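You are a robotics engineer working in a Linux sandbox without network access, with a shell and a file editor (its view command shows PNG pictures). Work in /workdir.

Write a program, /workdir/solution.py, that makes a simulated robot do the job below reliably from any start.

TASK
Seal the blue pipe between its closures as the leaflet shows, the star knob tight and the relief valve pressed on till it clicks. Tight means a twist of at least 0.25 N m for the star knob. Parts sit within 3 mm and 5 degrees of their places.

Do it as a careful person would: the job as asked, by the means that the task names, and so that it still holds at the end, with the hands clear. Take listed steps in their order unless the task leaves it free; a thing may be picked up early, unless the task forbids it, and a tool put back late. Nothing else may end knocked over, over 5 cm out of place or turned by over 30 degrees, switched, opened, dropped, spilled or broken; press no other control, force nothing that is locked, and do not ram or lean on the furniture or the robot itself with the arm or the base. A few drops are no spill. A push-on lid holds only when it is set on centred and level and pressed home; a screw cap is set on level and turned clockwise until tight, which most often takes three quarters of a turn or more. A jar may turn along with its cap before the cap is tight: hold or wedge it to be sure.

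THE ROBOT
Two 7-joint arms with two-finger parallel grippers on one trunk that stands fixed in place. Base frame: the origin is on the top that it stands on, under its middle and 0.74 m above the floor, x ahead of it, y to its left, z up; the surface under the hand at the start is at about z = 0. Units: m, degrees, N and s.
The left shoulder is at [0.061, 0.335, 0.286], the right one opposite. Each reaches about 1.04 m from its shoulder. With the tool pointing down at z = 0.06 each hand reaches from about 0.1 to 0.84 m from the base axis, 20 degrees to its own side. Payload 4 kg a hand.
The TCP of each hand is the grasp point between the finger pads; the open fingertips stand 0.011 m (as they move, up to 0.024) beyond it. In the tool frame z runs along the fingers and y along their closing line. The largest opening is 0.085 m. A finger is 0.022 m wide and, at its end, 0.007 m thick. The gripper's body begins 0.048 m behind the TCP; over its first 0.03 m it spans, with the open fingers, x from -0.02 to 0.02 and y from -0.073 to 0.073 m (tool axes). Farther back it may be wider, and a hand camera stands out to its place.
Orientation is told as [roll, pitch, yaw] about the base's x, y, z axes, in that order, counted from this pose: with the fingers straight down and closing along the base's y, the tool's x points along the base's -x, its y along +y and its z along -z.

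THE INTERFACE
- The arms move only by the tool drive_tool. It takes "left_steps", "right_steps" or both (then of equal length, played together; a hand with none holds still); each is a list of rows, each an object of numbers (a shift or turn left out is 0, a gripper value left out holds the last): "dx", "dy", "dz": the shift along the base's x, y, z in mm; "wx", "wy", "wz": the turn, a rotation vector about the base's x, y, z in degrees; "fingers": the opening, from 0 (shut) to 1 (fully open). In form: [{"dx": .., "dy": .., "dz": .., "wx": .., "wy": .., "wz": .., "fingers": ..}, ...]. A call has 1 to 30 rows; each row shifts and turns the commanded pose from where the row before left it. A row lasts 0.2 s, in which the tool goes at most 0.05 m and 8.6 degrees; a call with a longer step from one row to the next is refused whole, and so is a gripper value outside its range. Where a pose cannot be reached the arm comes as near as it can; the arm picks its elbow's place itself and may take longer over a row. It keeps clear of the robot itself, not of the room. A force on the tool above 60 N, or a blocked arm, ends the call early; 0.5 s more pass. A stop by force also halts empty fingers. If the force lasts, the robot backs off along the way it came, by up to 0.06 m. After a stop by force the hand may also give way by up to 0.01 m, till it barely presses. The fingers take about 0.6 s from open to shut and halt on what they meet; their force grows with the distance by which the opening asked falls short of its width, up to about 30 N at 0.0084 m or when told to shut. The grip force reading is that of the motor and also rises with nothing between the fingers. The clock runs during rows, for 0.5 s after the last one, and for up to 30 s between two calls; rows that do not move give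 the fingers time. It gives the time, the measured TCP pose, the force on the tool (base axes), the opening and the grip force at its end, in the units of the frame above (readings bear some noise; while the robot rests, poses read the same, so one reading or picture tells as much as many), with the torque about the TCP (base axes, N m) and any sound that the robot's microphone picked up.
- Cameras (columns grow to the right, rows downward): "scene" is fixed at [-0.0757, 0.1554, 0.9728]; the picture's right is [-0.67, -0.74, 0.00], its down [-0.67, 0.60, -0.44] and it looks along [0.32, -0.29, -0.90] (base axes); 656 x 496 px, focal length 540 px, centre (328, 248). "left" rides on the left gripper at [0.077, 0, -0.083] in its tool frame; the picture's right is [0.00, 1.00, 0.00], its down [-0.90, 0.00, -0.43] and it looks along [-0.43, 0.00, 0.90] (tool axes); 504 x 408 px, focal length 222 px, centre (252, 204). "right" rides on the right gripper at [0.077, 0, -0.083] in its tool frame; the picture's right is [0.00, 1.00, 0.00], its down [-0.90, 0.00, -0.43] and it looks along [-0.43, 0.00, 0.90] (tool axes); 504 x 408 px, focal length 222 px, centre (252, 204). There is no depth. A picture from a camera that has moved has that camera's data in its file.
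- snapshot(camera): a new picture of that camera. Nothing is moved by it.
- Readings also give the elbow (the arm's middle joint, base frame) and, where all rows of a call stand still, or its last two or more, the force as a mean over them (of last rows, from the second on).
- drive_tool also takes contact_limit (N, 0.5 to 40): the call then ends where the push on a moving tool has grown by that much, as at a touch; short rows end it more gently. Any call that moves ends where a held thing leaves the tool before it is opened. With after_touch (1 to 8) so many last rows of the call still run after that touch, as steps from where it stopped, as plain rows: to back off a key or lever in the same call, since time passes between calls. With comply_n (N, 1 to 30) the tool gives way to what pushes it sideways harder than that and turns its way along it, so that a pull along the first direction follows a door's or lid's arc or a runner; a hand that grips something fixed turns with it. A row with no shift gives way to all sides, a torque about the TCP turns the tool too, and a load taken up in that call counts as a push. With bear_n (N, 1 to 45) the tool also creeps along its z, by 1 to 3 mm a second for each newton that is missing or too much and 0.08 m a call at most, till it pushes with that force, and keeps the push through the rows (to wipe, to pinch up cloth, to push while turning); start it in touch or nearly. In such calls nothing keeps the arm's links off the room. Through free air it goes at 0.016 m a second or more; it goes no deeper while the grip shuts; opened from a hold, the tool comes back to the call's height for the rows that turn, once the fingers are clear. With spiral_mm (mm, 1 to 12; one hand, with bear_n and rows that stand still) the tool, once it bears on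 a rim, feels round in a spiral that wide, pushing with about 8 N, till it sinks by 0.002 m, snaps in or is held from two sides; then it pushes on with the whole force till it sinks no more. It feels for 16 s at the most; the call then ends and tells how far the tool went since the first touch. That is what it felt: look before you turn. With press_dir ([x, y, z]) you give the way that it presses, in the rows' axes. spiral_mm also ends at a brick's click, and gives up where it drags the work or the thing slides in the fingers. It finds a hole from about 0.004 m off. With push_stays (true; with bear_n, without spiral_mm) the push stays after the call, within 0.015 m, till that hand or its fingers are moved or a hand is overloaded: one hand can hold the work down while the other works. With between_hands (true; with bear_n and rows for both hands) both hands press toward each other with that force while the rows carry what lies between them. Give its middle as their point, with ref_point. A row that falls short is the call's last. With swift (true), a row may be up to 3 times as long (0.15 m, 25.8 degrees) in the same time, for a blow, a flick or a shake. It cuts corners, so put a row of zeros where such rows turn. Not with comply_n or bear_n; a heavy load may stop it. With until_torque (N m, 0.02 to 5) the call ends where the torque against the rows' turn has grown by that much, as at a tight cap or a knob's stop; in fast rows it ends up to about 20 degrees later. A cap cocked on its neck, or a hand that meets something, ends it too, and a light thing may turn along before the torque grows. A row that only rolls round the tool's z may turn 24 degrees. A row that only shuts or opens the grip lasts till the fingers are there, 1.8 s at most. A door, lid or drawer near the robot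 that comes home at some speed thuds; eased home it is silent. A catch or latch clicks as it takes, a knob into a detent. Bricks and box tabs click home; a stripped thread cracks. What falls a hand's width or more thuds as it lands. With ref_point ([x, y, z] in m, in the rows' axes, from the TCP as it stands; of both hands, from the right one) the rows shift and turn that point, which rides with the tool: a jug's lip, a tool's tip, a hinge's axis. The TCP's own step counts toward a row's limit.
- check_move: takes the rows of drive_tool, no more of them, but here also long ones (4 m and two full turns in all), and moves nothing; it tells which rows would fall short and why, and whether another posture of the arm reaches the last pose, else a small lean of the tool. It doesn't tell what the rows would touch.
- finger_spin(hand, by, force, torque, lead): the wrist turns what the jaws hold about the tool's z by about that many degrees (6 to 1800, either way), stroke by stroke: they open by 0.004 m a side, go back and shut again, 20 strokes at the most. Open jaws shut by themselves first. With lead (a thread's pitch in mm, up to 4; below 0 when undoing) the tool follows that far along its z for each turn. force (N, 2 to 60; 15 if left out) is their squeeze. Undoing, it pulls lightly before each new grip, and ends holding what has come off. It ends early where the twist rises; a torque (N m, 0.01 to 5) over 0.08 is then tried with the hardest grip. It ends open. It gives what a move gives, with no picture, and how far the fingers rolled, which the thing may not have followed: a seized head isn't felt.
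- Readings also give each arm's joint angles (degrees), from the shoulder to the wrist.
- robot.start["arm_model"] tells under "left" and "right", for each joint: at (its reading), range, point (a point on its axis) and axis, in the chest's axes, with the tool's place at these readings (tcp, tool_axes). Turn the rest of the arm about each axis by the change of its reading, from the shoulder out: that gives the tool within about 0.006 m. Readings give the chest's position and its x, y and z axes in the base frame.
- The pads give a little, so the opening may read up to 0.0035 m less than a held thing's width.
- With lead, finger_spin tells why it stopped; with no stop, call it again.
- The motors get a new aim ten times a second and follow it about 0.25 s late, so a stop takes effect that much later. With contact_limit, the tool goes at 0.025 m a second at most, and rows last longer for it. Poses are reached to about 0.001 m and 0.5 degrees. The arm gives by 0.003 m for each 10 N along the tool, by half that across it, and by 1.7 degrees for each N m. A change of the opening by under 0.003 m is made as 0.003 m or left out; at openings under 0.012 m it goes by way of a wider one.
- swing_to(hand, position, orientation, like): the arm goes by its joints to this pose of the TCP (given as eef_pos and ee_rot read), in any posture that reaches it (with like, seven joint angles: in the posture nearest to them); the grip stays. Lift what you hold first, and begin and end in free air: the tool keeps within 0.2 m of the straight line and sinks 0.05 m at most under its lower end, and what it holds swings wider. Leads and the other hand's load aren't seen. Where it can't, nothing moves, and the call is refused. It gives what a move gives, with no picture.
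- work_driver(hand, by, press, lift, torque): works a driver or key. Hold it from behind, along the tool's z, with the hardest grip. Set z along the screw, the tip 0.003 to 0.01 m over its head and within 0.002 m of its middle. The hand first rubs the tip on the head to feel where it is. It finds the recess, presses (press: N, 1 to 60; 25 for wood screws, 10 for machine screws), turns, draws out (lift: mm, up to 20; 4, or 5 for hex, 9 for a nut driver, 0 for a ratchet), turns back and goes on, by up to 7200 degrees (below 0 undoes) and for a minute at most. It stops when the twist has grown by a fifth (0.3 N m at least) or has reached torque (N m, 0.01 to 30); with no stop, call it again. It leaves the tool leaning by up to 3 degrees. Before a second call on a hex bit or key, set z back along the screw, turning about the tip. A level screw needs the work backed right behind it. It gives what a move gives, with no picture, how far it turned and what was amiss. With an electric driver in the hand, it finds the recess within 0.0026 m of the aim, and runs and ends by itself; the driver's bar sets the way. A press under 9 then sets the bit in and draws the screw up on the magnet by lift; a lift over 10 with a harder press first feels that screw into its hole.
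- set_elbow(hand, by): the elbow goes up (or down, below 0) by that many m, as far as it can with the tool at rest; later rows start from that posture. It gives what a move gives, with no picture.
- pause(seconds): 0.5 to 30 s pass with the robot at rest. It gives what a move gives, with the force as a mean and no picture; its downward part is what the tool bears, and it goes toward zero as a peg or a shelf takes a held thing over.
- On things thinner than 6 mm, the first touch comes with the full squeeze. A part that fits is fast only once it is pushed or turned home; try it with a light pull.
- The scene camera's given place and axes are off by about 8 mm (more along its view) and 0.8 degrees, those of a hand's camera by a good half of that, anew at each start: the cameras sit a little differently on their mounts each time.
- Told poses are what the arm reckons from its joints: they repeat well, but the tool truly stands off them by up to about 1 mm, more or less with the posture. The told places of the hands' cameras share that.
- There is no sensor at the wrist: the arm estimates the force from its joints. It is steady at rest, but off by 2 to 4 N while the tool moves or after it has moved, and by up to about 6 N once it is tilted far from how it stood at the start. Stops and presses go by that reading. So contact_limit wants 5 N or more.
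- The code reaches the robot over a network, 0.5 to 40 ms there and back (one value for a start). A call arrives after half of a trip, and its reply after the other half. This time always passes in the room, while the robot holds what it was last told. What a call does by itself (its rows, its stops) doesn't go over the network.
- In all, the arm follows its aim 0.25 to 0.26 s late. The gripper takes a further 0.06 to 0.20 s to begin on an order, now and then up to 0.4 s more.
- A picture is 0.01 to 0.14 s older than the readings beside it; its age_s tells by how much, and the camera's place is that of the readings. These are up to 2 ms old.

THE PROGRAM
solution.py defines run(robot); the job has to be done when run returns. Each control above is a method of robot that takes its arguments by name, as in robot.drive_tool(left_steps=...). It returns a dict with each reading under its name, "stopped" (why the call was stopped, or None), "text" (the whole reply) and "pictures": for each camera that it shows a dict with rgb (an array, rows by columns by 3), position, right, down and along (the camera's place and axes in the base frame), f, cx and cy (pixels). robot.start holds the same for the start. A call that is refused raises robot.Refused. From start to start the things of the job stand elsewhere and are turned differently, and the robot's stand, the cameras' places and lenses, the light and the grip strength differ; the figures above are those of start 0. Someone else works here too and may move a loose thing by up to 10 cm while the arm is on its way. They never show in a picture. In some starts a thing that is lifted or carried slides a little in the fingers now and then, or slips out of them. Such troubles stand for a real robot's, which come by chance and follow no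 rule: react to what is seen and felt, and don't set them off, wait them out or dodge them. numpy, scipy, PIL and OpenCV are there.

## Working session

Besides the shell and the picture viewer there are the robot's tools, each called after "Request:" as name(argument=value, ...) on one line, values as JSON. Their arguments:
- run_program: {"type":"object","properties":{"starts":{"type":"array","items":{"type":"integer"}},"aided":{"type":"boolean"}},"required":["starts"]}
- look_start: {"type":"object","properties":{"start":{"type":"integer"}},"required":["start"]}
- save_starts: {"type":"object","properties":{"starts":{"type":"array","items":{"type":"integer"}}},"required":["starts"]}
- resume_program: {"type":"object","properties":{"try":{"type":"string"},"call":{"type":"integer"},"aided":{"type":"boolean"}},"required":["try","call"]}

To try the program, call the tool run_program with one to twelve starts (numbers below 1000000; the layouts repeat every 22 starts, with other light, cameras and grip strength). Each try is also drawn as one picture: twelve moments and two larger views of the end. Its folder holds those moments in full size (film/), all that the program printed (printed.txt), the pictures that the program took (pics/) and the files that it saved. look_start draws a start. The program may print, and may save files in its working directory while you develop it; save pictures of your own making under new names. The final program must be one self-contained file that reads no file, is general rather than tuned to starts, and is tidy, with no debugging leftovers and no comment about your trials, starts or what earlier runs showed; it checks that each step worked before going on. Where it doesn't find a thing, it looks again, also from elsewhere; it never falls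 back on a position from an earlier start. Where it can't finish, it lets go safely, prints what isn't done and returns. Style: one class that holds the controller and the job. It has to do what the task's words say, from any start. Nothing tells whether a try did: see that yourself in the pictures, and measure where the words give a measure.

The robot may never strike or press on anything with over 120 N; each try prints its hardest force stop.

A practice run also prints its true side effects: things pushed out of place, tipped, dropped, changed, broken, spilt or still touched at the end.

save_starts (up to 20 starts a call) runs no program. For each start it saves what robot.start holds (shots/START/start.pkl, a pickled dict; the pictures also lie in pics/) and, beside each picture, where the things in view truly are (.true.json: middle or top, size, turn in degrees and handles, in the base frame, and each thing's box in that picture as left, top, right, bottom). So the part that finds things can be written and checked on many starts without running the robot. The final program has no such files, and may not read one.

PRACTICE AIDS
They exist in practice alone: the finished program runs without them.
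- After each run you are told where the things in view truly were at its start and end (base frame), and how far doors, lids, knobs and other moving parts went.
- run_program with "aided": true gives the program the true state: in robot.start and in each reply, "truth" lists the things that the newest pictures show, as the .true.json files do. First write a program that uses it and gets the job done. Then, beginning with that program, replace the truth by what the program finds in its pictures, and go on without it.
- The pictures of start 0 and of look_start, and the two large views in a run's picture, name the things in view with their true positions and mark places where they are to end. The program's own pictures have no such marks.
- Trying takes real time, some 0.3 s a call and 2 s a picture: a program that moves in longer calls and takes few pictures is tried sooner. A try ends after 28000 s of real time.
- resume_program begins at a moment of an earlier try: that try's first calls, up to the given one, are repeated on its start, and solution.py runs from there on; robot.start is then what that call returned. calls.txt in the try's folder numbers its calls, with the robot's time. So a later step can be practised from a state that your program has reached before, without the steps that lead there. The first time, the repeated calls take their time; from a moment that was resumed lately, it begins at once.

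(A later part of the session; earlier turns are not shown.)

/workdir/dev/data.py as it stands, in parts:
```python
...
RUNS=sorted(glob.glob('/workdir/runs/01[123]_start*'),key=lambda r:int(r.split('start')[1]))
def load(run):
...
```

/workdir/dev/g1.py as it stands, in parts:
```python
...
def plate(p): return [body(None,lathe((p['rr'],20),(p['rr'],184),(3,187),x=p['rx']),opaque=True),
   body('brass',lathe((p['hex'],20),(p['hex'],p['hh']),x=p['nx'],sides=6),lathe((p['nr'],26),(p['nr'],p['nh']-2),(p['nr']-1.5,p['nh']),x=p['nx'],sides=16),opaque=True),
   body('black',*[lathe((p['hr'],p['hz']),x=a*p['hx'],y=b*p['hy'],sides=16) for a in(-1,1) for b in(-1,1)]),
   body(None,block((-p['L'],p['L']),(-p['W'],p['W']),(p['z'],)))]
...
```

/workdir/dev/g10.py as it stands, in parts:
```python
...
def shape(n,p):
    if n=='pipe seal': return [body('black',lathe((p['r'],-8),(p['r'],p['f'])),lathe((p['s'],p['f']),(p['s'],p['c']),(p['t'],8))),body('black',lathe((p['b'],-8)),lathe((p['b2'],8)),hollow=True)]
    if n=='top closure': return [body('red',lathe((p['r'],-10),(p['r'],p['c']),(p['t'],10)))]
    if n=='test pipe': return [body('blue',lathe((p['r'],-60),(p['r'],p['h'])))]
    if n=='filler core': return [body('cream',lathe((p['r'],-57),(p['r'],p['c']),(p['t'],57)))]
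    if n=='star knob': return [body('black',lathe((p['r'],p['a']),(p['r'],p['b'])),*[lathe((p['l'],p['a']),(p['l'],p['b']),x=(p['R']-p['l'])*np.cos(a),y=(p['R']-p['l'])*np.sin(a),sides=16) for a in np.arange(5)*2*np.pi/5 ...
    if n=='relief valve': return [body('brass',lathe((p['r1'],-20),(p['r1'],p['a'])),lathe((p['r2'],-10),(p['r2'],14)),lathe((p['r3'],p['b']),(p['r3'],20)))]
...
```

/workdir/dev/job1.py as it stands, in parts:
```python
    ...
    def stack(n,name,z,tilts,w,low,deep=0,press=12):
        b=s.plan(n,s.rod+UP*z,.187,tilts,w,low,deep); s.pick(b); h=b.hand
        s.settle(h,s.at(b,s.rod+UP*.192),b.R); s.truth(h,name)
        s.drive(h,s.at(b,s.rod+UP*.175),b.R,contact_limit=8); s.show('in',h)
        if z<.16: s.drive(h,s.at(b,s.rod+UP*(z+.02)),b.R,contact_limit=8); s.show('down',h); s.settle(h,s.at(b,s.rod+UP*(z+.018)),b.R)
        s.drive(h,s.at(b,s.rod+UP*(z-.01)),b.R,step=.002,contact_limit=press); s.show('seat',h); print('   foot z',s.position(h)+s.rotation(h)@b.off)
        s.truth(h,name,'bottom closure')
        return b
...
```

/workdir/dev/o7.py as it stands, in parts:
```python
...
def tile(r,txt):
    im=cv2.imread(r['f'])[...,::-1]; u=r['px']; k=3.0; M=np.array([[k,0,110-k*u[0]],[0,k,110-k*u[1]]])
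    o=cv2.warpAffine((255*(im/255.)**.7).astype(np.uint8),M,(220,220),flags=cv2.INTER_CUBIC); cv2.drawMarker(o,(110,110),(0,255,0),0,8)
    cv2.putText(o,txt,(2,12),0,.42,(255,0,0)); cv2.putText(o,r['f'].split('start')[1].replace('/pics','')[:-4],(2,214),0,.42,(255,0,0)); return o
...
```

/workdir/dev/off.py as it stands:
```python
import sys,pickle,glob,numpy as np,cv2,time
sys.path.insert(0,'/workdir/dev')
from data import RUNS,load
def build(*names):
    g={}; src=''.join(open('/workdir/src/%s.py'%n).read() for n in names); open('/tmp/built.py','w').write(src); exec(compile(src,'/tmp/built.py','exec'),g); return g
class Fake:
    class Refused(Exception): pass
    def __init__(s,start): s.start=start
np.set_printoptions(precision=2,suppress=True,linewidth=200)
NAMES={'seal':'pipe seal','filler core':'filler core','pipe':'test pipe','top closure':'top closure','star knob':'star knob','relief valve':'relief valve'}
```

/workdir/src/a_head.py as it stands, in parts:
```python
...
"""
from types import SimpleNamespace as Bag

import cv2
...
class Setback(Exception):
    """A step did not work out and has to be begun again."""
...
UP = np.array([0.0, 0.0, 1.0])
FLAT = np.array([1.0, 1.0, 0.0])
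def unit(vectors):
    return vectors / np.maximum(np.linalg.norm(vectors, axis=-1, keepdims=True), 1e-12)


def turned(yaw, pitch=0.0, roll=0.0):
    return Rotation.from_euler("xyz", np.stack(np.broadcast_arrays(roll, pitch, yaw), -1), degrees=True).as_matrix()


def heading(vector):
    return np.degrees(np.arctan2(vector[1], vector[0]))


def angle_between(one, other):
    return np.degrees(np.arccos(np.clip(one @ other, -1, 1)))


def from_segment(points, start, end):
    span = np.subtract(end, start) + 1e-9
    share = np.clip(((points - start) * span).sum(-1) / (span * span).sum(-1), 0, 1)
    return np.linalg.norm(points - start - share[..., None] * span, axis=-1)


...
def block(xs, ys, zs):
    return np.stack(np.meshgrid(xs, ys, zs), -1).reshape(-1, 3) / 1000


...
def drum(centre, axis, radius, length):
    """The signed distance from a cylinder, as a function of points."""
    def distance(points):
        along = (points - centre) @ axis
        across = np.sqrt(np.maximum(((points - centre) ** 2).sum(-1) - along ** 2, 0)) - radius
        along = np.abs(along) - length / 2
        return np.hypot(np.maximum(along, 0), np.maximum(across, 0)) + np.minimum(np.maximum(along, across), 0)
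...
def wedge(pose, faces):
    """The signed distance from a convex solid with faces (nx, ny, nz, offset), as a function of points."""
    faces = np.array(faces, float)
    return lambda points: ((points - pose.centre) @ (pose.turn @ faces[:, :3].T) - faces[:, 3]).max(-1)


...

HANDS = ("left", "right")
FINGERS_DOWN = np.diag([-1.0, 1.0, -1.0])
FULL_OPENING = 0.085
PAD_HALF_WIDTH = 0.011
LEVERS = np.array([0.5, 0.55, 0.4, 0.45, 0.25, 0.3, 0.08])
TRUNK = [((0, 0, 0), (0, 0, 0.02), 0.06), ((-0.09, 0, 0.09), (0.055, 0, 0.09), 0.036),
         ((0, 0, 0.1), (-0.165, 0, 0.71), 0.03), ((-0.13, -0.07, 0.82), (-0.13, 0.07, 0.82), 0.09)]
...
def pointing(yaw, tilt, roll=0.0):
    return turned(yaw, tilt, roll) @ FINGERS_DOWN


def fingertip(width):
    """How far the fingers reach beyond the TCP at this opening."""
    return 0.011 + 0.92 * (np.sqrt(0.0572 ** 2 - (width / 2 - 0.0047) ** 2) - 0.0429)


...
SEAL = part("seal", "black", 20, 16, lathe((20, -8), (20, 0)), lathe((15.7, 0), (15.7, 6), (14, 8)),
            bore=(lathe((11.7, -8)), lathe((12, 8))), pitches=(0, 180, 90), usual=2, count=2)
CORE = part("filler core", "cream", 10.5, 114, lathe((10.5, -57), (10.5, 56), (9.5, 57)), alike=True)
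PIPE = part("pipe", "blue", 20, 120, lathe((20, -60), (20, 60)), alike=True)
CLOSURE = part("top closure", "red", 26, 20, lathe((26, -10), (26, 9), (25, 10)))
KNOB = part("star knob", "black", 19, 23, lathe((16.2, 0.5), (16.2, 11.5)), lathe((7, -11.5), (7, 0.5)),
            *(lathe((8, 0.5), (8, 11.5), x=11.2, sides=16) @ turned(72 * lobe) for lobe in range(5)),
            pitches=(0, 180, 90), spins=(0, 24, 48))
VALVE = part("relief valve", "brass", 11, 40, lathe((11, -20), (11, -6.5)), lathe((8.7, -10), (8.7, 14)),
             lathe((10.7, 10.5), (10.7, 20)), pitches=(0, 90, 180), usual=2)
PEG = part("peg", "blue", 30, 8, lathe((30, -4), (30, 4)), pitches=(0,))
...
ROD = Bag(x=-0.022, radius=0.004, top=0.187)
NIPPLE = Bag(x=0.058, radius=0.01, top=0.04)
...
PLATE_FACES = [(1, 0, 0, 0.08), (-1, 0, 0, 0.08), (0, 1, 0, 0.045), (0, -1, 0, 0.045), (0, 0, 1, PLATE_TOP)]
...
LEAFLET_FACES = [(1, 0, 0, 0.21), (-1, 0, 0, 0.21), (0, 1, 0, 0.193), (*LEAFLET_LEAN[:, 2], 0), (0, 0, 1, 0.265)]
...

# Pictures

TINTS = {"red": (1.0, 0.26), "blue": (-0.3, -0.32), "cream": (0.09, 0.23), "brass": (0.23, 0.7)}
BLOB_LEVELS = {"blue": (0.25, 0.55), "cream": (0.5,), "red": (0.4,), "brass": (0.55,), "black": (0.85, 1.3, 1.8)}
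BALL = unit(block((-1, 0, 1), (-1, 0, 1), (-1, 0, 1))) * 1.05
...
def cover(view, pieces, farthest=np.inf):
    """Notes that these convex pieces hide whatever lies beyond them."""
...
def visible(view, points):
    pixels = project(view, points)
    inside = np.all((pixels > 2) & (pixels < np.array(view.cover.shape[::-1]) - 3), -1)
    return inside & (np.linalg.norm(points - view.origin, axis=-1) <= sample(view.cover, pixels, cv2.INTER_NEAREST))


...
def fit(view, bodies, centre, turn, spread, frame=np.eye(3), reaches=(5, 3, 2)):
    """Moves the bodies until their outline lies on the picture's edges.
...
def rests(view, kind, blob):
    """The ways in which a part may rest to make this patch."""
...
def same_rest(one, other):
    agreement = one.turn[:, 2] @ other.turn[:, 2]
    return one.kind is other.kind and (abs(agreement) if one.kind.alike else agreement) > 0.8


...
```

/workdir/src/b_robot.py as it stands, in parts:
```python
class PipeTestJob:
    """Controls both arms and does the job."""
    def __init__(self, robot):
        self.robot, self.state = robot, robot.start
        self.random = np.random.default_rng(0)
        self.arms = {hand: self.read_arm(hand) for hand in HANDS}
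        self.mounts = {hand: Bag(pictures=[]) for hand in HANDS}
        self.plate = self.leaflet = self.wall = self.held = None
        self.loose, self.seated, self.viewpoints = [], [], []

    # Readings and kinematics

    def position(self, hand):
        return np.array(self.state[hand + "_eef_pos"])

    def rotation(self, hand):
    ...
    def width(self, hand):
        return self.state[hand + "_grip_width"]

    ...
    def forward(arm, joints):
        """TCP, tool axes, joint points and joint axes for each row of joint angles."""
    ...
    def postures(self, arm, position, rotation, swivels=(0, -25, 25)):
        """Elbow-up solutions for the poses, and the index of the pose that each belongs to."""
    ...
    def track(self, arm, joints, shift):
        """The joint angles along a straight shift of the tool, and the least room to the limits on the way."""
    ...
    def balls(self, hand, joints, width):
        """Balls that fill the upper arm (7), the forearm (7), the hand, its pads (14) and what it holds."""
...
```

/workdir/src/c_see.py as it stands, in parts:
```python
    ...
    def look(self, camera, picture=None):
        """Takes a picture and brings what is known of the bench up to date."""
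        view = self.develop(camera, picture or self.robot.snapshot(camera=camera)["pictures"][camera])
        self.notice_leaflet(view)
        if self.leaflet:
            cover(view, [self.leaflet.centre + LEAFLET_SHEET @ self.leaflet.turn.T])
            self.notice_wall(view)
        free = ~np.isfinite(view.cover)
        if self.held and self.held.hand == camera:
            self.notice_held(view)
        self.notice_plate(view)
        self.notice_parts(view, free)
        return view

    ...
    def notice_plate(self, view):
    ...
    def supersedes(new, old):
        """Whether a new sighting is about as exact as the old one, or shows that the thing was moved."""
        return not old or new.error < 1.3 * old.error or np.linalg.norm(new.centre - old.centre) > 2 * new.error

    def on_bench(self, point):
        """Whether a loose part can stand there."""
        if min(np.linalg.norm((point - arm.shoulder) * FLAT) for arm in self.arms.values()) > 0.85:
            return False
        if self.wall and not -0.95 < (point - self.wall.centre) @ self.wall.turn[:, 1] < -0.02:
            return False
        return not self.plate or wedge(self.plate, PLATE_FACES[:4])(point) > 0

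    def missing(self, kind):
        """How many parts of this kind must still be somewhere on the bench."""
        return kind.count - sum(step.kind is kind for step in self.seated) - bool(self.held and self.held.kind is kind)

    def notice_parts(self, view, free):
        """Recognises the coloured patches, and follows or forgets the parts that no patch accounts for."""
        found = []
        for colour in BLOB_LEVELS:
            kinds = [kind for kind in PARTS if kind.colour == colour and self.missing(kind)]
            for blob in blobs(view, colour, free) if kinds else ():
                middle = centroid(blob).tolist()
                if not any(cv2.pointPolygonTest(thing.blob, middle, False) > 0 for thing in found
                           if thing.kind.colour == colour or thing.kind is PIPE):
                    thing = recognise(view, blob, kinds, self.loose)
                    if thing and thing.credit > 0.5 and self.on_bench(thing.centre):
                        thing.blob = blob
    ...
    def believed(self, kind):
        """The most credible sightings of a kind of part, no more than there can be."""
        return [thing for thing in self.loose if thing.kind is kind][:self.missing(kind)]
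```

```bash
cd /workdir/src; cat > d_move.py <<'E'

    # Clearance

    def fixtures(self):
        """What rises above the loose things. Until the leaflet is found, only the arms' first room counts as free."""
        if not self.leaflet:
            return [lambda points: -self.first_room(points), lambda points: points[..., 2] - 0.23]
        leaflet, inward = wedge(self.leaflet, LEAFLET_FACES), (self.wall.turn @ turned([-4, 4]))[:, :, 1]
        return [lambda points: leaflet(points) - self.leaflet.error,
                lambda points: ((self.wall.centre - points) @ inward.T).min(-1) - 0.01]

    def surroundings(self, thing=None):
        """What the hand may meet low over the bench, apart from the thing that it goes for, and with which balls."""
        obstacles = [(lambda points: points[..., 2], WITHOUT_PADS)]
        for other in self.loose:
            if other is not thing:
                kind = other.kind
                length = kind.length + 0.05 * (kind is PEG)
                obstacles.append((drum(other.centre, other.turn[:, 2], kind.radius + other.error, length), WITH_PADS))
        if self.wall:
            obstacles.append((wedge(self.wall, SHELVED_FACES), WITHOUT_PADS))
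        if self.plate:
            obstacles.append((wedge(self.plate, PLATE_FACES), WITH_PADS if thing else WITHOUT_PADS))
            obstacles += [(drum(self.on_post(post, 0), UP, post.radius, 2 * post.top), WITHOUT_PADS)
                          for post in (ROD, NIPPLE)]
            obstacles += [(drum(self.place(step).centre, UP, step.kind.radius, step.kind.length), WITHOUT_PADS)
                          for step in self.seated]
        return obstacles

    def gaps(self, hand, joints, width, obstacles, both_arms=True):
        """For each row of joint angles, the least gap to each obstacle, each fixture and each part of the robot."""
        centres, radii = self.balls(hand, joints, width)
        gaps = [distance(centres[:, which]) - radii[which] for distance, which in obstacles]
        gaps += [distance(centres) - radii for distance in self.fixtures()]
        gaps += [from_segment(centres, start, end) - radii - radius - 0.007 for start, end, radius in TRUNK]
        gaps += [from_segment(centres[:, 9:], arm.shoulder * FLAT, arm.shoulder) - radii[9:] - 0.059
                 for arm in self.arms.values()]
        gaps.append(from_segment(centres[:, 13:], self.arms[hand].shoulder, centres[:, :1]) - radii[13:] - 0.055)
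        if both_arms:
            gaps.append(self.apart(centres, radii, *self.body_of(OTHER[hand])) - 0.025)
        return np.stack([gap.min(1) for gap in gaps], 1)

    def body_of(self, hand):
        centres, radii = self.balls(hand, self.joints(hand)[None], self.width(hand))
        return centres[0], radii

    @staticmethod
    def apart(centres, radii, others, sizes):
        squares = (centres ** 2).sum(-1)[..., None] + (others ** 2).sum(-1) - 2 * centres @ others.T
        return (np.sqrt(np.maximum(squares, 0)) - sizes).min(-1) - radii

    def airway(self, hand, joints, both_arms=True):
        """The gaps for an arm that has to stay above everything loose."""
        clutter = (lambda points: points[..., 2] - CLUTTER, slice(7, None))
        return self.gaps(hand, joints, self.width(hand), [clutter], both_arms)

    # Moving

    def call(self, control, **arguments):
        """Runs a control and tells whether it was stopped. A part that has left the hand is a setback."""
        self.state = getattr(self.robot, control)(**arguments)
        if self.held and self.width(self.held.hand) < self.held.width - 0.008:
            self.lose()
        return bool(self.state["stopped"])

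    def lose(self):
        held, self.held = self.held, None
        self.search_around = self.position(held.hand)
        raise Setback("the %s slipped out of the hand" % held.kind.name)

    def drive(self, hand, position, rotation=None, stride=0.03, **options):
        """Moves the tool on a straight line, and tells whether it was stopped."""
        shift, turn = position - self.position(hand), np.zeros(3)
        if rotation is not None:
            turn = Rotation.from_matrix(rotation @ self.rotation(hand).T).as_rotvec(degrees=True)
        count = min(30, int(max(np.linalg.norm(shift) / stride, np.linalg.norm(turn) / 6)) + 1)
        row = dict(zip(("dx", "dy", "dz", "wx", "wy", "wz"), (np.append(1000 * shift, turn) / count).tolist()))
        return self.call("drive_tool", **{hand + "_steps": [row] * count}, **options)

    def settle(self, hand, position, rotation):
        """Corrects the tool's pose until it is within half a millimetre."""
        for _ in range(3):
            twist = Rotation.from_matrix(rotation @ self.rotation(hand).T).magnitude()
            if np.linalg.norm(position - self.position(hand)) + 0.1 * twist < 0.0007:
                return
            if self.drive(hand, position, rotation):
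                raise Setback(self.state["stopped"])
        if np.linalg.norm(position - self.position(hand)) > 0.003:
            raise Setback("the %s hand does not get to its place" % hand)

    def grip(self, hand, width):
        self.call("drive_tool", **{hand + "_steps": [{"fingers": min(width / FULL_OPENING, 1.0)}]})

    def check_way(self, hand, position, width, obstacles):
        """Makes sure that the arm can shift the tool straight to this place."""
        path, room = self.track(self.arms[hand], self.joints(hand)[None], position - self.position(hand))
        if room[0] < 0.01 or self.gaps(hand, path[0, 1:], width, obstacles).min() < 0:
            raise Setback("something is in the way of the %s hand" % hand)

    def rise(self, hand):
        """Lifts the hand and its load straight up until they are above everything loose."""
        centres, radii = self.body_of(hand)
        lack = CRUISE - (centres[14:, 2] - radii[14:]).min()
        if lack > 0.004:
            self.drive(hand, self.position(hand) + lack * UP, stride=0.02)

    def route(self, hand, goal):
        """Joint angles to go through on the way to the goal, from two random trees that grow toward each other."""
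        arm, start = self.arms[hand], self.joints(hand)
        ends = np.array([start, goal])
        at_ends = self.airway(hand, ends)

        def free_share(one, other):
            shares = np.linspace(0, 1, int(np.abs(other - one) @ LEVERS / 0.02) + 2)
            joints = one + shares[:, None] * (other - one)
            away = np.abs(joints[:, None] - ends) @ LEVERS
            needed = np.minimum(0.025, (at_ends - 0.004 + 0.04 * away[..., None]).min(1))
            blocked = np.any(self.airway(hand, joints) < needed, 1)
            return shares[max(blocked.argmax() - 2, 0)] if blocked.any() else 1.0

        def grow(tree, target):
            parent = min(tree, key=lambda path: np.abs(path[-1] - target) @ LEVERS)
            share = free_share(parent[-1], target)
            if share > 0:
                tree.append(parent + [parent[-1] + share * (target - parent[-1])])
            return share

        if free_share(start, goal) == 1:
            return [start, goal]
        trees = [[start]], [[goal]]
        for attempt in range(400):
            spread = np.array([0.7, 0.4, 0.5, 0.5, 0.5, 0.5, 0.8]) * min(0.4 + attempt / 60, 1.6)
            target = start + self.random.random() * (goal - start) + spread * self.random.normal(size=7)
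            target = np.clip(target, arm.low + 0.1, arm.high - 0.1)
            target[3] = max(target[3], 0.5)
            if grow(trees[attempt % 2], target) and grow(trees[1 - attempt % 2], trees[attempt % 2][-1][-1]) == 1:
                break
        else:
            raise Setback("there is no free way for the %s arm" % hand)
        path = trees[0][-1] + trees[1][-1][-2::-1]
        for _ in range(30):
            i, j = sorted(self.random.choice(len(path) - 1, 2, replace=False))
            cut = [path[k] + self.random.random() * (path[k + 1] - path[k]) for k in (i, j)]
            if free_share(*cut) == 1:
                path = path[:i + 1] + cut + path[j + 1:]
        kept = [0]
        while kept[-1] < len(path) - 1:
            kept.append(next(k for k in range(len(path) - 1, kept[-1], -1)
                             if k == kept[-1] + 1 or free_share(path[kept[-1]], path[k]) == 1))
        return [path[k] for k in kept]

    def swing(self, hand, start, goal):
        """Goes from one posture to the next, in pieces short enough for the arm to accept."""
        tcp, tool = self.forward(self.arms[hand], np.linspace(start, goal, 9))[:2]
        span, sag = np.abs(goal - start).max(), tcp[[0, -1], 2].min() - tcp[:, 2].min()
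        if span < 1.6 and sag < 0.02 and from_segment(tcp, tcp[0], tcp[-1]).max() < 0.08:
            angles = Rotation.from_matrix(tool[-1] @ FINGERS_DOWN).as_euler("xyz", degrees=True)
            try:
                if self.call("swing_to", hand=hand, position=tcp[-1].tolist(), orientation=angles.tolist(),
                             like=np.degrees(goal).tolist()):
                    raise Setback(self.state["stopped"])
                return
            except self.robot.Refused as refusal:
                if span < 0.3:
                    raise Setback(str(refusal)) from refusal
        self.swing(hand, start, (start + goal) / 2)
        self.swing(hand, (start + goal) / 2, goal)

    def travel(self, hand, goal):
        self.rise(hand)
        path = self.route(hand, goal)
        for start, end in zip(path, path[1:]):
            self.swing(hand, start, end)

    def make_way(self, hand, centres, radii):
        """Takes an arm away from these balls, if it is near them."""
        def gap(joints):
            return self.apart(*self.balls(hand, joints, self.width(hand)), centres, radii).min(1)

        now = self.joints(hand)
        if gap(now[None])[0] > 0.08:
            return
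        grid = np.meshgrid(np.arange(-150, 151, 15), [-15, 0, 20], [25, 45, 70, 95])
        turn, lean, bend = (np.radians(angles).ravel() for angles in grid)
        joints = np.stack([turn, lean, 0 * turn, bend, 0 * turn, np.minimum(np.pi - lean - bend, 1.7),
                           np.full(len(turn), np.clip(now[6], -2.8, 2.8))], 1)
        joints = joints[self.airway(hand, joints).min(1) > 0.025]
        if len(joints):
            self.travel(hand, joints[(np.abs(joints - now) @ LEVERS - 20 * np.minimum(gap(joints), 0.14)).argmin()])

    def clear_way(self, hand, joints, width, sight=()):
        """Takes the other arm away from these postures and from points that the camera has to see through."""
        centres, radii = self.balls(hand, joints, width)
        self.make_way(OTHER[hand], np.vstack([*centres, *sight]), np.append(np.tile(radii, len(joints)),
                                                                            np.zeros(len(sight))))

    # Searching

    def look_at(self, target, distance):
        """Looks at a spot with whichever hand gets there most easily, from a place not used before."""
        yaws, tilts = np.meshgrid(np.arange(0, 360, 20) + 20 * self.random.random(), (-15, 0, 15, 30, 45))
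        rotations, options = pointing(yaws.ravel(), tilts.ravel()), []
        for hand, mount in self.mounts.items():
            eyes = target - distance * rotations @ mount.axes[2]
            joints, index = self.postures(self.arms[hand], eyes - rotations @ mount.origin, rotations)
            if len(joints):
                eyes, gaps = eyes[index], self.airway(hand, joints)
                centres, radii = self.balls(hand, joints, self.width(hand))
                hidden = (from_segment(centres[:, :14], eyes[:, None], target) - radii[:14]).min(1) < 0.03
                costs = np.abs(joints - self.joints(hand)) @ LEVERS + (gaps[:, -1] < 0.02) + 2 * hidden
                costs += 3 * bool(self.held and self.held.hand == hand) + 4 * (1 - unit(eyes - target)[:, 2])
                for earlier in self.viewpoints[-6:]:
                    costs += 2 * np.exp(-((eyes - earlier) ** 2).sum(1) / (0.3 * distance) ** 2)
                options += [Bag(cost=costs[i], hand=hand, joints=joints[i], eye=eyes[i])
                            for i in np.flatnonzero(gaps[:, :-1].min(1) > 0.025)]
        if not options:
            return self.look("scene")
        best = min(options, key=lambda option: option.cost)
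        self.viewpoints.append(best.eye)
        self.clear_way(best.hand, best.joints[None], self.width(best.hand), np.linspace(best.eye, target, 6))
        self.travel(best.hand, best.joints)
        return self.look(best.hand)

    def survey(self, kinds):
        """Looks about until the leaflet, the plate and the parts of these kinds have all been seen from near."""
        spots = block(np.arange(-800, 801, 50), np.arange(-900, 901, 50), 0)
        unseen = np.exp(-((spots - self.search_around * FLAT) ** 2).sum(1) / 0.35 ** 2) + 0.01
        for attempt in range(18):
            things = [self.leaflet, self.plate]
            for kind in kinds:
                things += (self.believed(kind) + [None] * kind.count)[:self.missing(kind)]
            vague = [thing for thing in things if thing and thing.error > (0.02 if thing is self.leaflet else 0.004)]
            if vague and attempt < 14:
                aim = vague[attempt % len(vague)]
                self.look_at(aim.centre, 0.5 if aim is self.leaflet else 0.4)
                self.loose = [thing for thing in self.loose if thing is not aim]
            elif all(things):
                return
            else:
                likely = unseen * [self.on_bench(spot) for spot in spots]
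                near = np.linalg.norm(spots[:, None] - spots, axis=2) < 0.17
                target = spots[(near @ likely).argmax()]
                view = self.look_at(target, 0.45)
                away = np.linalg.norm(spots - target, axis=1)
                unseen *= np.where(visible(view, spots) & (away < 0.3), 0.1, np.where(away < 0.17, 0.5, 1))
                self.look("scene")
E
cat > e_job.py <<'E'

    # Planning grips

    def on_post(self, post, height):
        return self.plate.centre + self.plate.turn @ (post.x, 0, height)

    def place(self, step):
        """Where the step's part belongs."""
        return Bag(centre=self.on_post(step.post, step.foot + step.kind.length / 2), turn=step.turn)

    def approaches(self, hand, positions, rotations, height, width, obstacles):
        """The ways for a hand to come straight down by this height to one of the poses, with what each costs."""
        arm = self.arms[hand]
        joints, index = self.postures(arm, positions, rotations)
        if not len(joints):
            return []
        paths, room = self.track(arm, joints, height * UP)
        gaps = self.gaps(hand, paths.reshape(-1, 7), width, obstacles, False).reshape(*paths.shape[:2], -1).min(1)
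        costs = np.exp(-gaps.clip(0) / 0.012).sum(1) + 2 * np.exp(-room / 0.15)
        return [Bag(cost=costs[i], path=paths[i], rotation=rotations[index[i]])
                for i in np.flatnonzero((room > 0.05) & (gaps.min(1) > 0.003))]

    def deliveries(self, step, hold, goal, obstacles):
        """The ways to stand a part, so held, at the goal."""
        rotations = turned(np.arange(0, 360, 15)) @ levelled(hold.turn @ step.turn[2], FINGERS_DOWN)
        height = CRUISE + step.kind.length / 2 - goal[2]
        return self.approaches(hold.hand, goal - rotations @ hold.centre, rotations, height, step.width + 0.012,
                               obstacles)

    def plan(self, step, thing, goal, slants):
        """The best way to take the thing so that the same hand can stand it at the goal, or None."""
        top, best = thing.turn @ step.turn[2], None
        sides = [-1, 1] if step.kind.alike and abs(top[2]) < 0.5 else [np.sign(top[2])] if step.kind.alike else [1]
        at_thing = self.surroundings(thing)
        at_goal = self.surroundings()
        for hand, slant, side in product(HANDS, slants, sides):
            for hold, rotations in holds(step, side * top, slant):
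                hold.hand = hand
                picks = self.approaches(hand, thing.centre - rotations @ hold.centre, rotations, CRUISE,
                                        step.width + 0.018, at_thing)
                for pick, drop in product(picks, picks and self.deliveries(step, hold, goal, at_goal)):
                    way = np.abs(pick.path[-1] - self.joints(hand)) + np.abs(pick.path[-1] - drop.path[-1])
                    cost = pick.cost + drop.cost + abs(slant) / 45 + 0.2 * way @ LEVERS
                    if not best or cost < best.cost:
                        best = Bag(cost=cost, thing=thing, top=side * top, hold=hold, pick=pick, drop=drop, goal=goal)
        return best

    # Taking a part

    def take(self, step, plan):
        """Comes down on the part in stages, measuring it anew at each, and lifts it."""
        hand, thing, rotation, top = plan.hold.hand, plan.thing, plan.pick.rotation, plan.top
        opening = step.width + 0.018
        self.clear_way(hand, np.vstack([plan.pick.path[[0, -1]], plan.drop.path[[0, -1]]]), FULL_OPENING)
        self.grip(hand, FULL_OPENING)
        self.travel(hand, plan.pick.path[-1])
        for height in (0.14, 0.06, 0.0, 0.0):
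            view = self.look(hand)
            thing = self.follow(thing)
            if abs(top[2]) < 0.5:
                axis = thing.turn[:, 2] * np.sign(thing.turn[:, 2] @ top)
                rotation, top = turned(heading(axis) - heading(top)) @ rotation, axis
            position = thing.centre - rotation @ plan.hold.centre
            self.check_way(hand, position, opening, self.surroundings(thing))
            if height < 0.1 and self.width(hand) > opening + 0.004:
                self.grip(hand, opening)
            if height == 0 and thing.view is not view:
                raise Setback("the %s is not to be seen" % step.kind.name)
            if self.position(hand)[2] > position[2] + height + 0.01:
                if self.drive(hand, position + height * UP, rotation, **({} if height else {"contact_limit": 12})):
                    raise Setback(self.state["stopped"])
        self.settle(hand, position, rotation)
        self.grip(hand, step.squeeze)
        if not -0.008 < self.width(hand) - step.width < 0.004:
            raise Setback("the grip on the %s failed" % step.kind.name)
        self.loose.remove(thing)
        self.held = Bag(**vars(plan.hold), kind=step.kind, width=self.width(hand))
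        self.held.taken = Bag(centre=self.held.centre, turn=self.held.turn)
        self.rise(hand)
        self.look(hand)

    def follow(self, thing):
        """The newest sighting of a thing that is expected to rest as before."""
        for other in self.loose:
            if same_rest(other, thing) and np.linalg.norm(other.centre - thing.centre) < 0.025:
                return other
        self.search_around = thing.centre
        raise Setback("the %s is not where it was" % thing.kind.name)

    def notice_held(self, view):
        """Measures how the part sits in the hand, and notices when it is gone."""
        held = self.held
        tcp, tool = self.position(held.hand), self.rotation(held.hand)
        spread = [0.002, 0.001, 0.003, 0.01, 0.03, 0.3 * (held.kind is KNOB)]
        tries = [fit(view, held.kind.bodies, tcp + tool @ start.centre, tool @ start.turn @ turned(spin), spread, tool,
                     reaches) for start, reaches in ((held.taken, (6, 4, 3)), (held, (16, 8, 4, 3)))
                 for spin in held.kind.spins]
        view.held = max(tries, key=lambda found: found.quality)
        view.tries = tries
        if view.held.quality > 0.25:
            held.centre, held.turn = (view.held.centre - tcp) @ tool, tool.T @ view.held.turn
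        cover(view, [tcp + tool @ held.centre + 1.05 * held.kind.corners @ (tool @ held.turn).T], 0)

    # Putting a part in its place

    def carry(self, step, goal):
        """Brings the held part above the goal."""
        hand = self.held.hand
        ways = self.deliveries(step, self.held, goal, self.surroundings())
        if not ways:
            raise Setback("the %s hand cannot put the %s down there" % (hand, step.kind.name))
        way = min(ways, key=lambda way: way.cost + 0.2 * np.abs(way.path[-1] - self.joints(hand)) @ LEVERS)
        self.clear_way(hand, way.path[[0, -1]], FULL_OPENING)
        self.travel(hand, way.path[-1])

    def pose_for(self, step, height):
        """The tool's pose that holds the part upright around its post, with its foot at this height."""
        rotation = levelled(self.held.turn @ step.turn[2], self.rotation(self.held.hand))
        return self.on_post(step.post, height + step.kind.length / 2) - rotation @ self.held.centre, rotation

    def foot_height(self, step):
        hand = self.held.hand
        return (self.position(hand) + self.rotation(hand) @ self.held.centre)[2] - step.kind.length / 2

    def align(self, step):
        """Centres the held part on its post by a picture that shows both."""
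        hand = self.held.hand
        view = self.look(hand)
        position, rotation = self.pose_for(step, self.foot_height(step))
        if np.linalg.norm(position - self.position(hand)) > 0.03:
            raise Setback("the base plate was moved")
        self.settle(hand, position, rotation)
        return view

    def lower(self, step, height, force):
        """Lowers the held part until its foot is at this height, and tells whether it met something first."""
        position, rotation = self.pose_for(step, height)
        return self.drive(self.held.hand, position, rotation, stride=0.005, contact_limit=force)

    def insert(self, step):
        """Lowers the held part over its post until it rests."""
        hand, entry = self.held.hand, max(step.post.top + 0.008, step.rest + 0.02)
        self.align(step)
        self.check_way(hand, self.pose_for(step, step.foot)[0], step.width + 0.012, self.surroundings())
        self.settle(hand, *self.pose_for(step, entry))
        for _ in range(4):
            self.align(step)
            if self.foot_height(step) > step.rest + 0.03 and not self.lower(step, step.rest + 0.02, 8):
                self.align(step)
            if self.foot_height(step) < step.rest + 0.03:
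                self.lower(step, step.rest - 0.004, step.force)
            if self.foot_height(step) < step.rest + 0.002:
                return
            self.drive(hand, self.position(hand) + 0.012 * UP, stride=0.005)
        raise Setback("the %s does not go into its place" % step.name)

    def release(self, step):
        hand, self.held = self.held.hand, None
        self.grip(hand, step.width + 0.012)

    def tighten(self, hand):
        """Turns the knob down until the twist has risen twice running."""
        rises = 0
        for _ in range(10):
            self.call("finger_spin", hand=hand, by=720, lead=1.25, torque=TIGHTENING_TORQUE)
            rises = rises + 1 if "twist" in (self.state["stopped"] or "") else 0
            if rises == 2:
                return
        raise Setback("the star knob does not get tight")

    def press_on(self, step):
        """Presses the valve down harder and harder until it clicks."""
        for force in (15, 25, 35):
            self.lower(step, step.foot - 0.012, force)
            if "click" in self.state["text"]:
                return
        raise Setback("the relief valve does not click")

    def assemble(self, step):
        if not self.held:
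            self.survey([step.kind])
            things = self.believed(step.kind)
            if not things or not self.plate:
                raise Setback("the %s or the base plate is not to be found" % step.name)
            plans = [self.plan(step, thing, self.place(step).centre, step.slants) for thing in things]
            plan = min(filter(None, plans), key=lambda plan: plan.cost, default=None)
            if not plan:
                raise Setback("the %s cannot be taken" % step.name)
            self.take(step, plan)
        hand = self.held.hand
        self.carry(step, self.place(step).centre)
        self.insert(step)
        if step.kind is VALVE:
            self.press_on(step)
        self.release(step)
        if step.kind is KNOB:
            self.tighten(hand)
        self.seated.append(step)
        self.look(hand)
        self.rise(hand)

    def run(self):
        for camera in ("scene", *HANDS):
            self.look(camera, self.robot.start["pictures"][camera])
        for hand in HANDS:
            self.rise(hand)
        self.survey([step.kind for step in STEPS])
        for step in STEPS:
            for _ in range(3):
                try:
                    self.assemble(step)
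                    break
                except Setback as setback:
                    print("Setback:", setback)
                    for hand in HANDS:
                        if not self.held or self.held.hand != hand:
                            self.grip(hand, min(self.width(hand) + 0.02, FULL_OPENING))
                        self.rise(hand)
            else:
                return


def run(robot):
    PipeTestJob(robot).run()
E
python3 - <<'E'
import re
p='/workdir/src/a_head.py'; s=open(p).read()
s=s.replace("from types import SimpleNamespace as Bag\n","from itertools import product\nfrom types import SimpleNamespace as Bag\n")
s=s.replace('''HANDS = ("left", "right")
''','''HANDS = ("left", "right")
OTHER = {"left": "right", "right": "left"}
WITHOUT_PADS, WITH_PADS = slice(34), slice(48)
''')
s=s.replace('''def from_segment(''','''def levelled(axis, rotation):
    """The rotation nearest to this one that points the axis straight up."""
    normal = np.cross(rotation @ axis, UP)
    return Rotation.from_rotvec(unit(normal) * angle_between(rotation @ axis, UP), degrees=True).as_matrix() @ rotation


def from_segment(''')
s=s.replace('''

# Pictures
''','''SHELVED_FACES = [(0, -1, 0, 0.15), (0, 0, 1, 0.18)]
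CLUTTER, CRUISE = 0.205, 0.235
TIGHTENING_TORQUE = 0.45
SLANTS = (0, -15, 15, -30, 30, -38, 38, -45, 45, -55, 55)


def task(name, kind, post, foot, width, low, deep=0, proud=0, flipped=False, force=10, slants=SLANTS):
    """A step of the leaflet.

    The part's foot ends at this height, and stands proud of it until it is turned or pressed home. It is held where
    it has this width, the fingers at least this low above its foot and this deep past its axis.
    """
    return Bag(name=name, kind=kind, post=post, foot=foot / 1000, rest=(foot + proud) / 1000, width=width / 1000,
               low=low / 1000, deep=deep / 1000, turn=turned(0, 180 * flipped), force=force, slants=slants,
               squeeze=(width - 4) / 1000 if kind is SEAL else 0)


STEPS = [task("lower seal", SEAL, ROD, foot=20, width=31.4, low=8.5),
         task("filler core", CORE, ROD, foot=20, width=21, low=98, deep=8),
         task("pipe", PIPE, ROD, foot=28, width=40, low=100, deep=8),
         task("upper seal", SEAL, ROD, foot=140, width=40, low=9.5, flipped=True),
         task("top closure", CLOSURE, ROD, foot=152, width=52, low=5),
         task("star knob", KNOB, ROD, foot=172, width=36, low=10, proud=7, force=6, slants=(0,)),
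         task("relief valve", VALVE, NIPPLE, foot=26, width=21.4, low=26, proud=6)]


def holds(step, top, slant):
    """Ways to hold a part whose top points this way so that the tool has this slant once the part is upright.

    Each is the part's pose in the tool frame and the tool's rotations at which it can be taken so.
    """
    kind, tip, upright = step.kind, fingertip(step.width), pointing(0, slant)
    if top[2] > 0.5:
        anchor = np.array([0 if step.deep else -0.008 * np.clip(slant / 20, -1, 1), 0, tip - step.deep])
        lowest = min(upright[2] @ (x, 0, tip) for x in (-PAD_HALF_WIDTH, PAD_HALF_WIDTH))
        height = step.low + upright[2] @ anchor - lowest
        rotations = pointing(np.arange(0, 360, 15), slant)
    elif top[2] > -0.5 and abs(slant) > 30:
        tilt = slant - 90 * np.sign(slant)
        sine, cosine = np.sin(np.radians(abs(tilt))), np.cos(np.radians(tilt))
        anchor = np.array([0, 0, tip - min((kind.radius - 0.002 - PAD_HALF_WIDTH * sine) / cosine, 0.008)])
        height = max(kind.length - 0.014, kind.length / 2)
        rotations = pointing([heading(top) + 180 * (slant > 0)], tilt)
    else:
        return []
    return [(Bag(centre=anchor + (kind.length / 2 - height) * upright[2], turn=upright.T @ step.turn), rotations)]


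# Pictures
''')
open(p,'w').write(s)
p='/workdir/src/b_robot.py'; s=open(p).read()
s=s.replace('''        self.loose, self.seated, self.viewpoints = [], [], []
''','''        self.loose, self.seated, self.viewpoints = [], [], []
        centres, radii = (np.concatenate(both) for both in zip(*map(self.body_of, HANDS)))
        ways = turned(np.arange(0, 360, 30))[:, :, 0]
        extents = (centres @ ways.T + radii[:, None]).max(0).clip(0.3) + 0.04
        self.first_room = wedge(Bag(centre=0, turn=np.eye(3)), np.c_[ways, extents])
        self.search_around = (self.position("left") + self.position("right")) / 4
''')
open(p,'w').write(s)
p='/workdir/src/c_see.py'; s=open(p).read()
s=s.replace('''        free = ~np.isfinite(view.cover)
        if self.held and self.held.hand == camera:
            self.notice_held(view)
        self.notice_plate(view)
        self.notice_parts(view, free)
''','''        if self.held and self.held.hand == camera:
            self.notice_held(view)
        self.notice_plate(view)
        self.notice_parts(view)
''')
s=s.replace('''def notice_parts(self, view, free):
        """Recognises the coloured patches, and follows or forgets the parts that no patch accounts for."""
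        found = []
''','''def notice_parts(self, view):
        """Recognises the coloured patches, and follows or forgets the parts that no patch accounts for."""
        found, free = [], ~np.isfinite(view.cover)
''')
s=s.replace('''        return not old or new.error < 1.3 * old.error or np.linalg.norm(new.centre - old.centre) > 2 * new.error
''','''        if not old or new.error < max(1.3 * old.error, 0.002):
            return True
        return np.linalg.norm(new.centre - old.centre) > 2 * new.error
''')
open(p,'w').write(s)
E
cat > /workdir/dev/z_debug.py <<'E'


# ---- debug
import time as _time
np.set_printoptions(precision=1, suppress=True, linewidth=200)
_NAMES={'seal':'pipe seal','filler core':'filler core','pipe':'test pipe','top closure':'top closure','star knob':'star knob','relief valve':'relief valve'}
import pickle as _pickle
_LOG=[]
def _wrap(name, after=None, before=None):
    old=getattr(PipeTestJob,name)
    def new(s,*a,**k):
        if before: before(s,*a,**k)
        r=old(s,*a,**k)
        if after: after(s,r,*a,**k)
        return r
    setattr(PipeTestJob,name,new)
def _call(s,r,control,**k):
    st=s.state; hand=k.get('hand') or ('left' if 'left_steps' in k else 'right')
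    snd=[l for l in st['text'].split('\n') if not any(l.startswith(x) for x in('left_','right_','chest','time_s','left joints','right joints'))]
    rows=k.get(hand+'_steps'); what=control if not rows else 'drive %dx%s %s'%(len(rows),{a:round(b,2) for a,b in rows[0].items() if abs(b)>.005 or a=='fingers'},{a:b for a,b in k.items() if 'steps' not in a} or '')
    dev=' dev%.0f'%np.abs(np.array(k['like'])-st[hand+'_joint angles']).max() if 'like' in k else ''
    print('   %6.1f %s %s%s ->'%(st['time_s'],hand[0],what,dev),1000*s.position(hand),st[hand+'_ee_rot'],'F',st[hand+'_contact_force'],'w',round(1000*s.width(hand),1),st[hand+'_grip_force'],snd or '')
_wrap('call',_call)
_n=[0]
def _look(s,camera,picture=None):
    truth=s.robot.start.get('truth')
    if picture is None:
        r=s.robot.snapshot(camera=camera); picture=r['pictures'][camera]; truth=r.get('truth'); _n[0]+=1
    import copy
    _LOG.append(dict(cam=camera,n=_n[0],state={k:v for k,v in s.state.items() if k not in('pictures','truth','arm_model')},pic={k:v for k,v in picture.items() if k!='rgb'},truth=truth,
        held=s.held and dict(kind=s.held.kind.name,hand=s.held.hand,centre=s.held.centre,turn=s.held.turn,tc=s.held.taken.centre,tt=s.held.taken.turn),seated=len(s.seated),plate=s.plate and (s.plate.centre,s.plate.turn)))
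    t=_time.process_time(); v=_old_look(s,camera,picture); out=[]
    if camera in HANDS: _LOG[-1]['mount']=(s.mounts[camera].origin,s.mounts[camera].axes)
    def err(c,name):
        T=[np.array(x['centre']) for x in truth or [] if x['name']==name]
        return ' e%s'%(1000*min((c-x for x in T),key=np.linalg.norm)) if T else ''
    if v.plate: out.append('plate q%.2f s%.2f u%.1f %s yaw%.1f%s'%(v.plate.quality,v.plate.shown,1000*v.plate.error,1000*v.plate.centre[:2],heading(v.plate.turn[:,0]),err(v.plate.centre+.0935*UP,'bottom closure')))
    else: out.append('noplate %s'%[(round(g.quality,2),round(g.shown,2)) for g in v.guesses])
    if s.held and s.held.hand==camera:
        h=s.held; out.append('HELD q%s s%.2f d%s r%s%s'%([round(float(x.quality),2) for x in v.tries],v.held.shown,1000*(h.centre-h.taken.centre),np.degrees(np.cross(h.taken.turn[:,2],h.turn[:,2])),err(v.held.centre,_NAMES[h.kind.name])))
    print('   LOOK %d %s %.1fs'%(_n[0],camera,_time.process_time()-t),' | '.join(out))
    if not s.held: print('        ',' | '.join('%s%s%s p%d q%.2f l%.2f u%.1f%s'%('*' if x.view is v else '',x.kind.name.split()[-1],(1000*x.centre[:2]).round(),angle_between(x.turn[:,2],UP),x.quality,x.lead,1000*x.error,err(x.centre,_NAMES.get(x.kind.name)) if x.view is v else '') for x in s.loose))
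    return v
_old_look=PipeTestJob.look; PipeTestJob.look=_look
def _plan(s,r,step,thing,goal,*a):
    print('  PLAN',step.name,1000*thing.centre,'none' if not r else '%s cost %.2f pick %.2f drop %.2f tilt %.0f slant %.0f'%(r.hold.hand,r.cost,r.pick.cost,r.drop.cost,angle_between(r.pick.rotation[:,2],-UP),angle_between(r.drop.rotation[:,2],-UP)),r and np.degrees(r.pick.path[0]))
_wrap('plan',_plan)
_wrap('assemble',before=lambda s,step:print('STEP',step.name,s.state['time_s']))
_wrap('lower',lambda s,r,step,*a:print('      foot %.1f (rest %.1f)'%(1000*s.foot_height(step),1000*step.rest)))
_wrap('settle',lambda s,r,hand,*a:print('      joints',np.degrees(s.joints(hand))))
_run=run
def run(robot):
    try: _run(robot)
    finally: _pickle.dump(dict(log=_LOG,start={k:v for k,v in robot.start.items() if k!='pictures'}),open('log.pkl','wb'))
E
cat > /workdir/dev/mk.sh <<'E'
#!/bin/bash
cd /workdir; cat src/[a-e]_*.py > solution.py
[ "$1" = final ] || cat dev/z_debug.py >> solution.py
python3 -c "import ast;ast.parse(open('/workdir/solution.py').read())" && awk 'length>120{print FILENAME": "FNR" too long"}' src/*.py
E
chmod +x /workdir/dev/mk.sh; /workdir/dev/mk.sh
cat > /workdir/dev/p1.py <<'E'
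from off import *
globals().update(build('a_head','b_robot','c_see','d_move','e_job'))
for run in RUNS:
    L=load(run); job=PipeTestJob(Fake(L['start']))
    for e in L['log']:
        job.state=e['state']; job.look(e['cam'],e['pic'])
    out=[]; t=time.time()
    for step in STEPS:
        plans=[job.plan(step,x,job.place(step).centre,step.slants) for x in job.believed(step.kind)] if job.plate else []
        r=min(filter(None,plans),key=lambda p:p.cost,default=None)
        out.append('NONE%d'%len(plans) if not r else '%s %.1f %d/%d'%(r.hold.hand[0],r.cost,round(angle_between(r.pick.rotation[:,2],-UP))*np.sign(r.pick.rotation[2,0]),round(angle_between(r.drop.rotation[:,2],-UP))*np.sign(r.drop.rotation[2,0])))
        if r: job.loose=[x for x in job.loose if x is not r.thing]
        job.seated.append(step)
    print(L['n'],' | '.join(out),'%.1fs'%(time.time()-t),flush=True)
E
cd /workdir/dev; python3 p1.py
```

```text
0 l 1.7 -30/-30 | r 1.1 15/15 | r 1.1 15/15 | l 0.7 0/0 | l 1.3 -15/-15 | l 0.5 0/0 | l 1.9 45/-45 11.8s
1 r 1.5 -30/-30 | r 1.4 30/30 | r 1.3 30/30 | l 0.9 0/0 | l 0.9 0/0 | r 0.6 0/0 | l 2.5 35/-55 11.0s
2 r 2.5 -30/-30 | r 1.1 0/0 | r 1.0 15/15 | l 0.9 0/0 | l 0.8 0/0 | l 0.6 0/0 | l 1.0 -15/-15 11.6s
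3 l 1.6 -30/-30 | l 1.4 30/30 | l 1.3 30/30 | r 1.2 -15/-15 | r 1.0 -15/-15 | r 0.9 0/0 | r 2.7 -35/55 8.7s
4 r 2.1 -30/-30 | r 1.2 15/15 | r 1.0 15/15 | l 0.8 0/0 | l 1.9 30/30 | l 0.8 0/0 | NONE1 10.6s
5 r 1.7 -30/-30 | r 1.0 15/15 | r 1.9 -30/-30 | l 1.2 0/0 | l 1.0 0/0 | l 0.6 0/0 | NONE1 10.1s
7 l 2.4 -30/-30 | l 1.3 15/15 | l 0.9 0/0 | l 0.8 -15/-15 | r 2.1 -38/-38 | l 0.8 0/0 | r 2.4 45/-45 10.0s
8 l 1.4 -30/-30 | l 1.2 -15/-15 | r 1.3 -15/-15 | l 0.6 0/0 | l 1.4 30/30 | l 0.6 0/0 | l 1.0 -15/-15 12.7s
9 r 1.6 -30/-30 | r 1.2 15/15 | r 1.7 -30/-30 | l 0.6 0/0 | l 1.0 -15/-15 | l 0.5 0/0 | NONE1 8.0s
10 l 1.8 -30/-30 | l 1.2 15/15 | l 1.1 -15/-15 | r 1.3 -15/-15 | r 1.1 -15/-15 | r 0.9 0/0 | r 0.9 -15/-15 8.5s
11 l 2.2 -30/-30 | l 1.5 15/15 | r 1.6 0/0 | l 1.3 -15/-15 | r 2.2 -38/-38 | NONE1 | r 4.4 35/-55 6.6s
12 r 2.7 -30/-30 | r 1.3 15/15 | r 1.1 0/0 | l 0.9 0/0 | l 1.2 -15/-15 | l 0.5 0/0 | r 1.1 -15/-15 8.4s
13 l 2.4 -38/-38 | l 1.7 -15/-15 | l 1.7 -15/-15 | r 1.1 -15/-15 | r 1.8 -15/-15 | r 1.0 0/0 | NONE1 4.3s
14 r 2.7 -30/-30 | r 1.2 15/15 | r 1.4 -15/-15 | l 1.0 0/0 | l 1.2 -15/-15 | l 0.6 0/0 | r 3.4 52/-38 6.3s
15 l 2.1 -38/-38 | r 1.6 38/38 | l 1.6 -15/-15 | r 1.0 15/15 | r 1.0 -15/-15 | NONE1 | l 1.3 -15/-15 5.3s
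16 r 1.5 -30/-30 | l 1.3 -15/-15 | l 1.6 30/30 | r 0.9 0/0 | r 0.9 0/0 | r 0.6 0/0 | l 1.6 52/-38 8.1s
17 r 2.2 -30/-30 | r 1.3 30/30 | l 2.0 -30/-30 | r 1.2 15/15 | l 1.5 -15/-15 | r 1.4 0/0 | r 3.8 45/-45 5.7s
18 l 1.5 -30/-30 | l 1.2 30/30 | r 1.2 -15/-15 | r 0.9 0/0 | r 0.7 0/0 | r 0.5 0/0 | r 0.8 -15/-15 6.9s
19 l 3.0 -45/-45 | l 1.4 -15/-15 | l 1.3 -15/-15 | r 1.1 -15/-15 | r 0.8 0/0 | r 0.7 0/0 | NONE1 5.1s
20 l 1.7 -30/-30 | l 1.3 -15/-15 | l 1.6 -15/-15 | l 1.3 0/0 | r 2.3 -38/-38 | NONE1 | r 2.5 -35/55 7.6s
21 r 2.0 -30/-30 | r 1.1 15/15 | r 0.8 0/0 | l 1.2 0/0 | l 0.9 0/0 | l 0.6 0/0 | r 2.9 -45/45 7.7s
28 r 1.8 -30/-30 | r 1.4 15/15 | r 1.5 -30/-30 | l 1.0 0/0 | l 0.8 0/0 | l 0.6 0/0 | NONE1 7.8s
```

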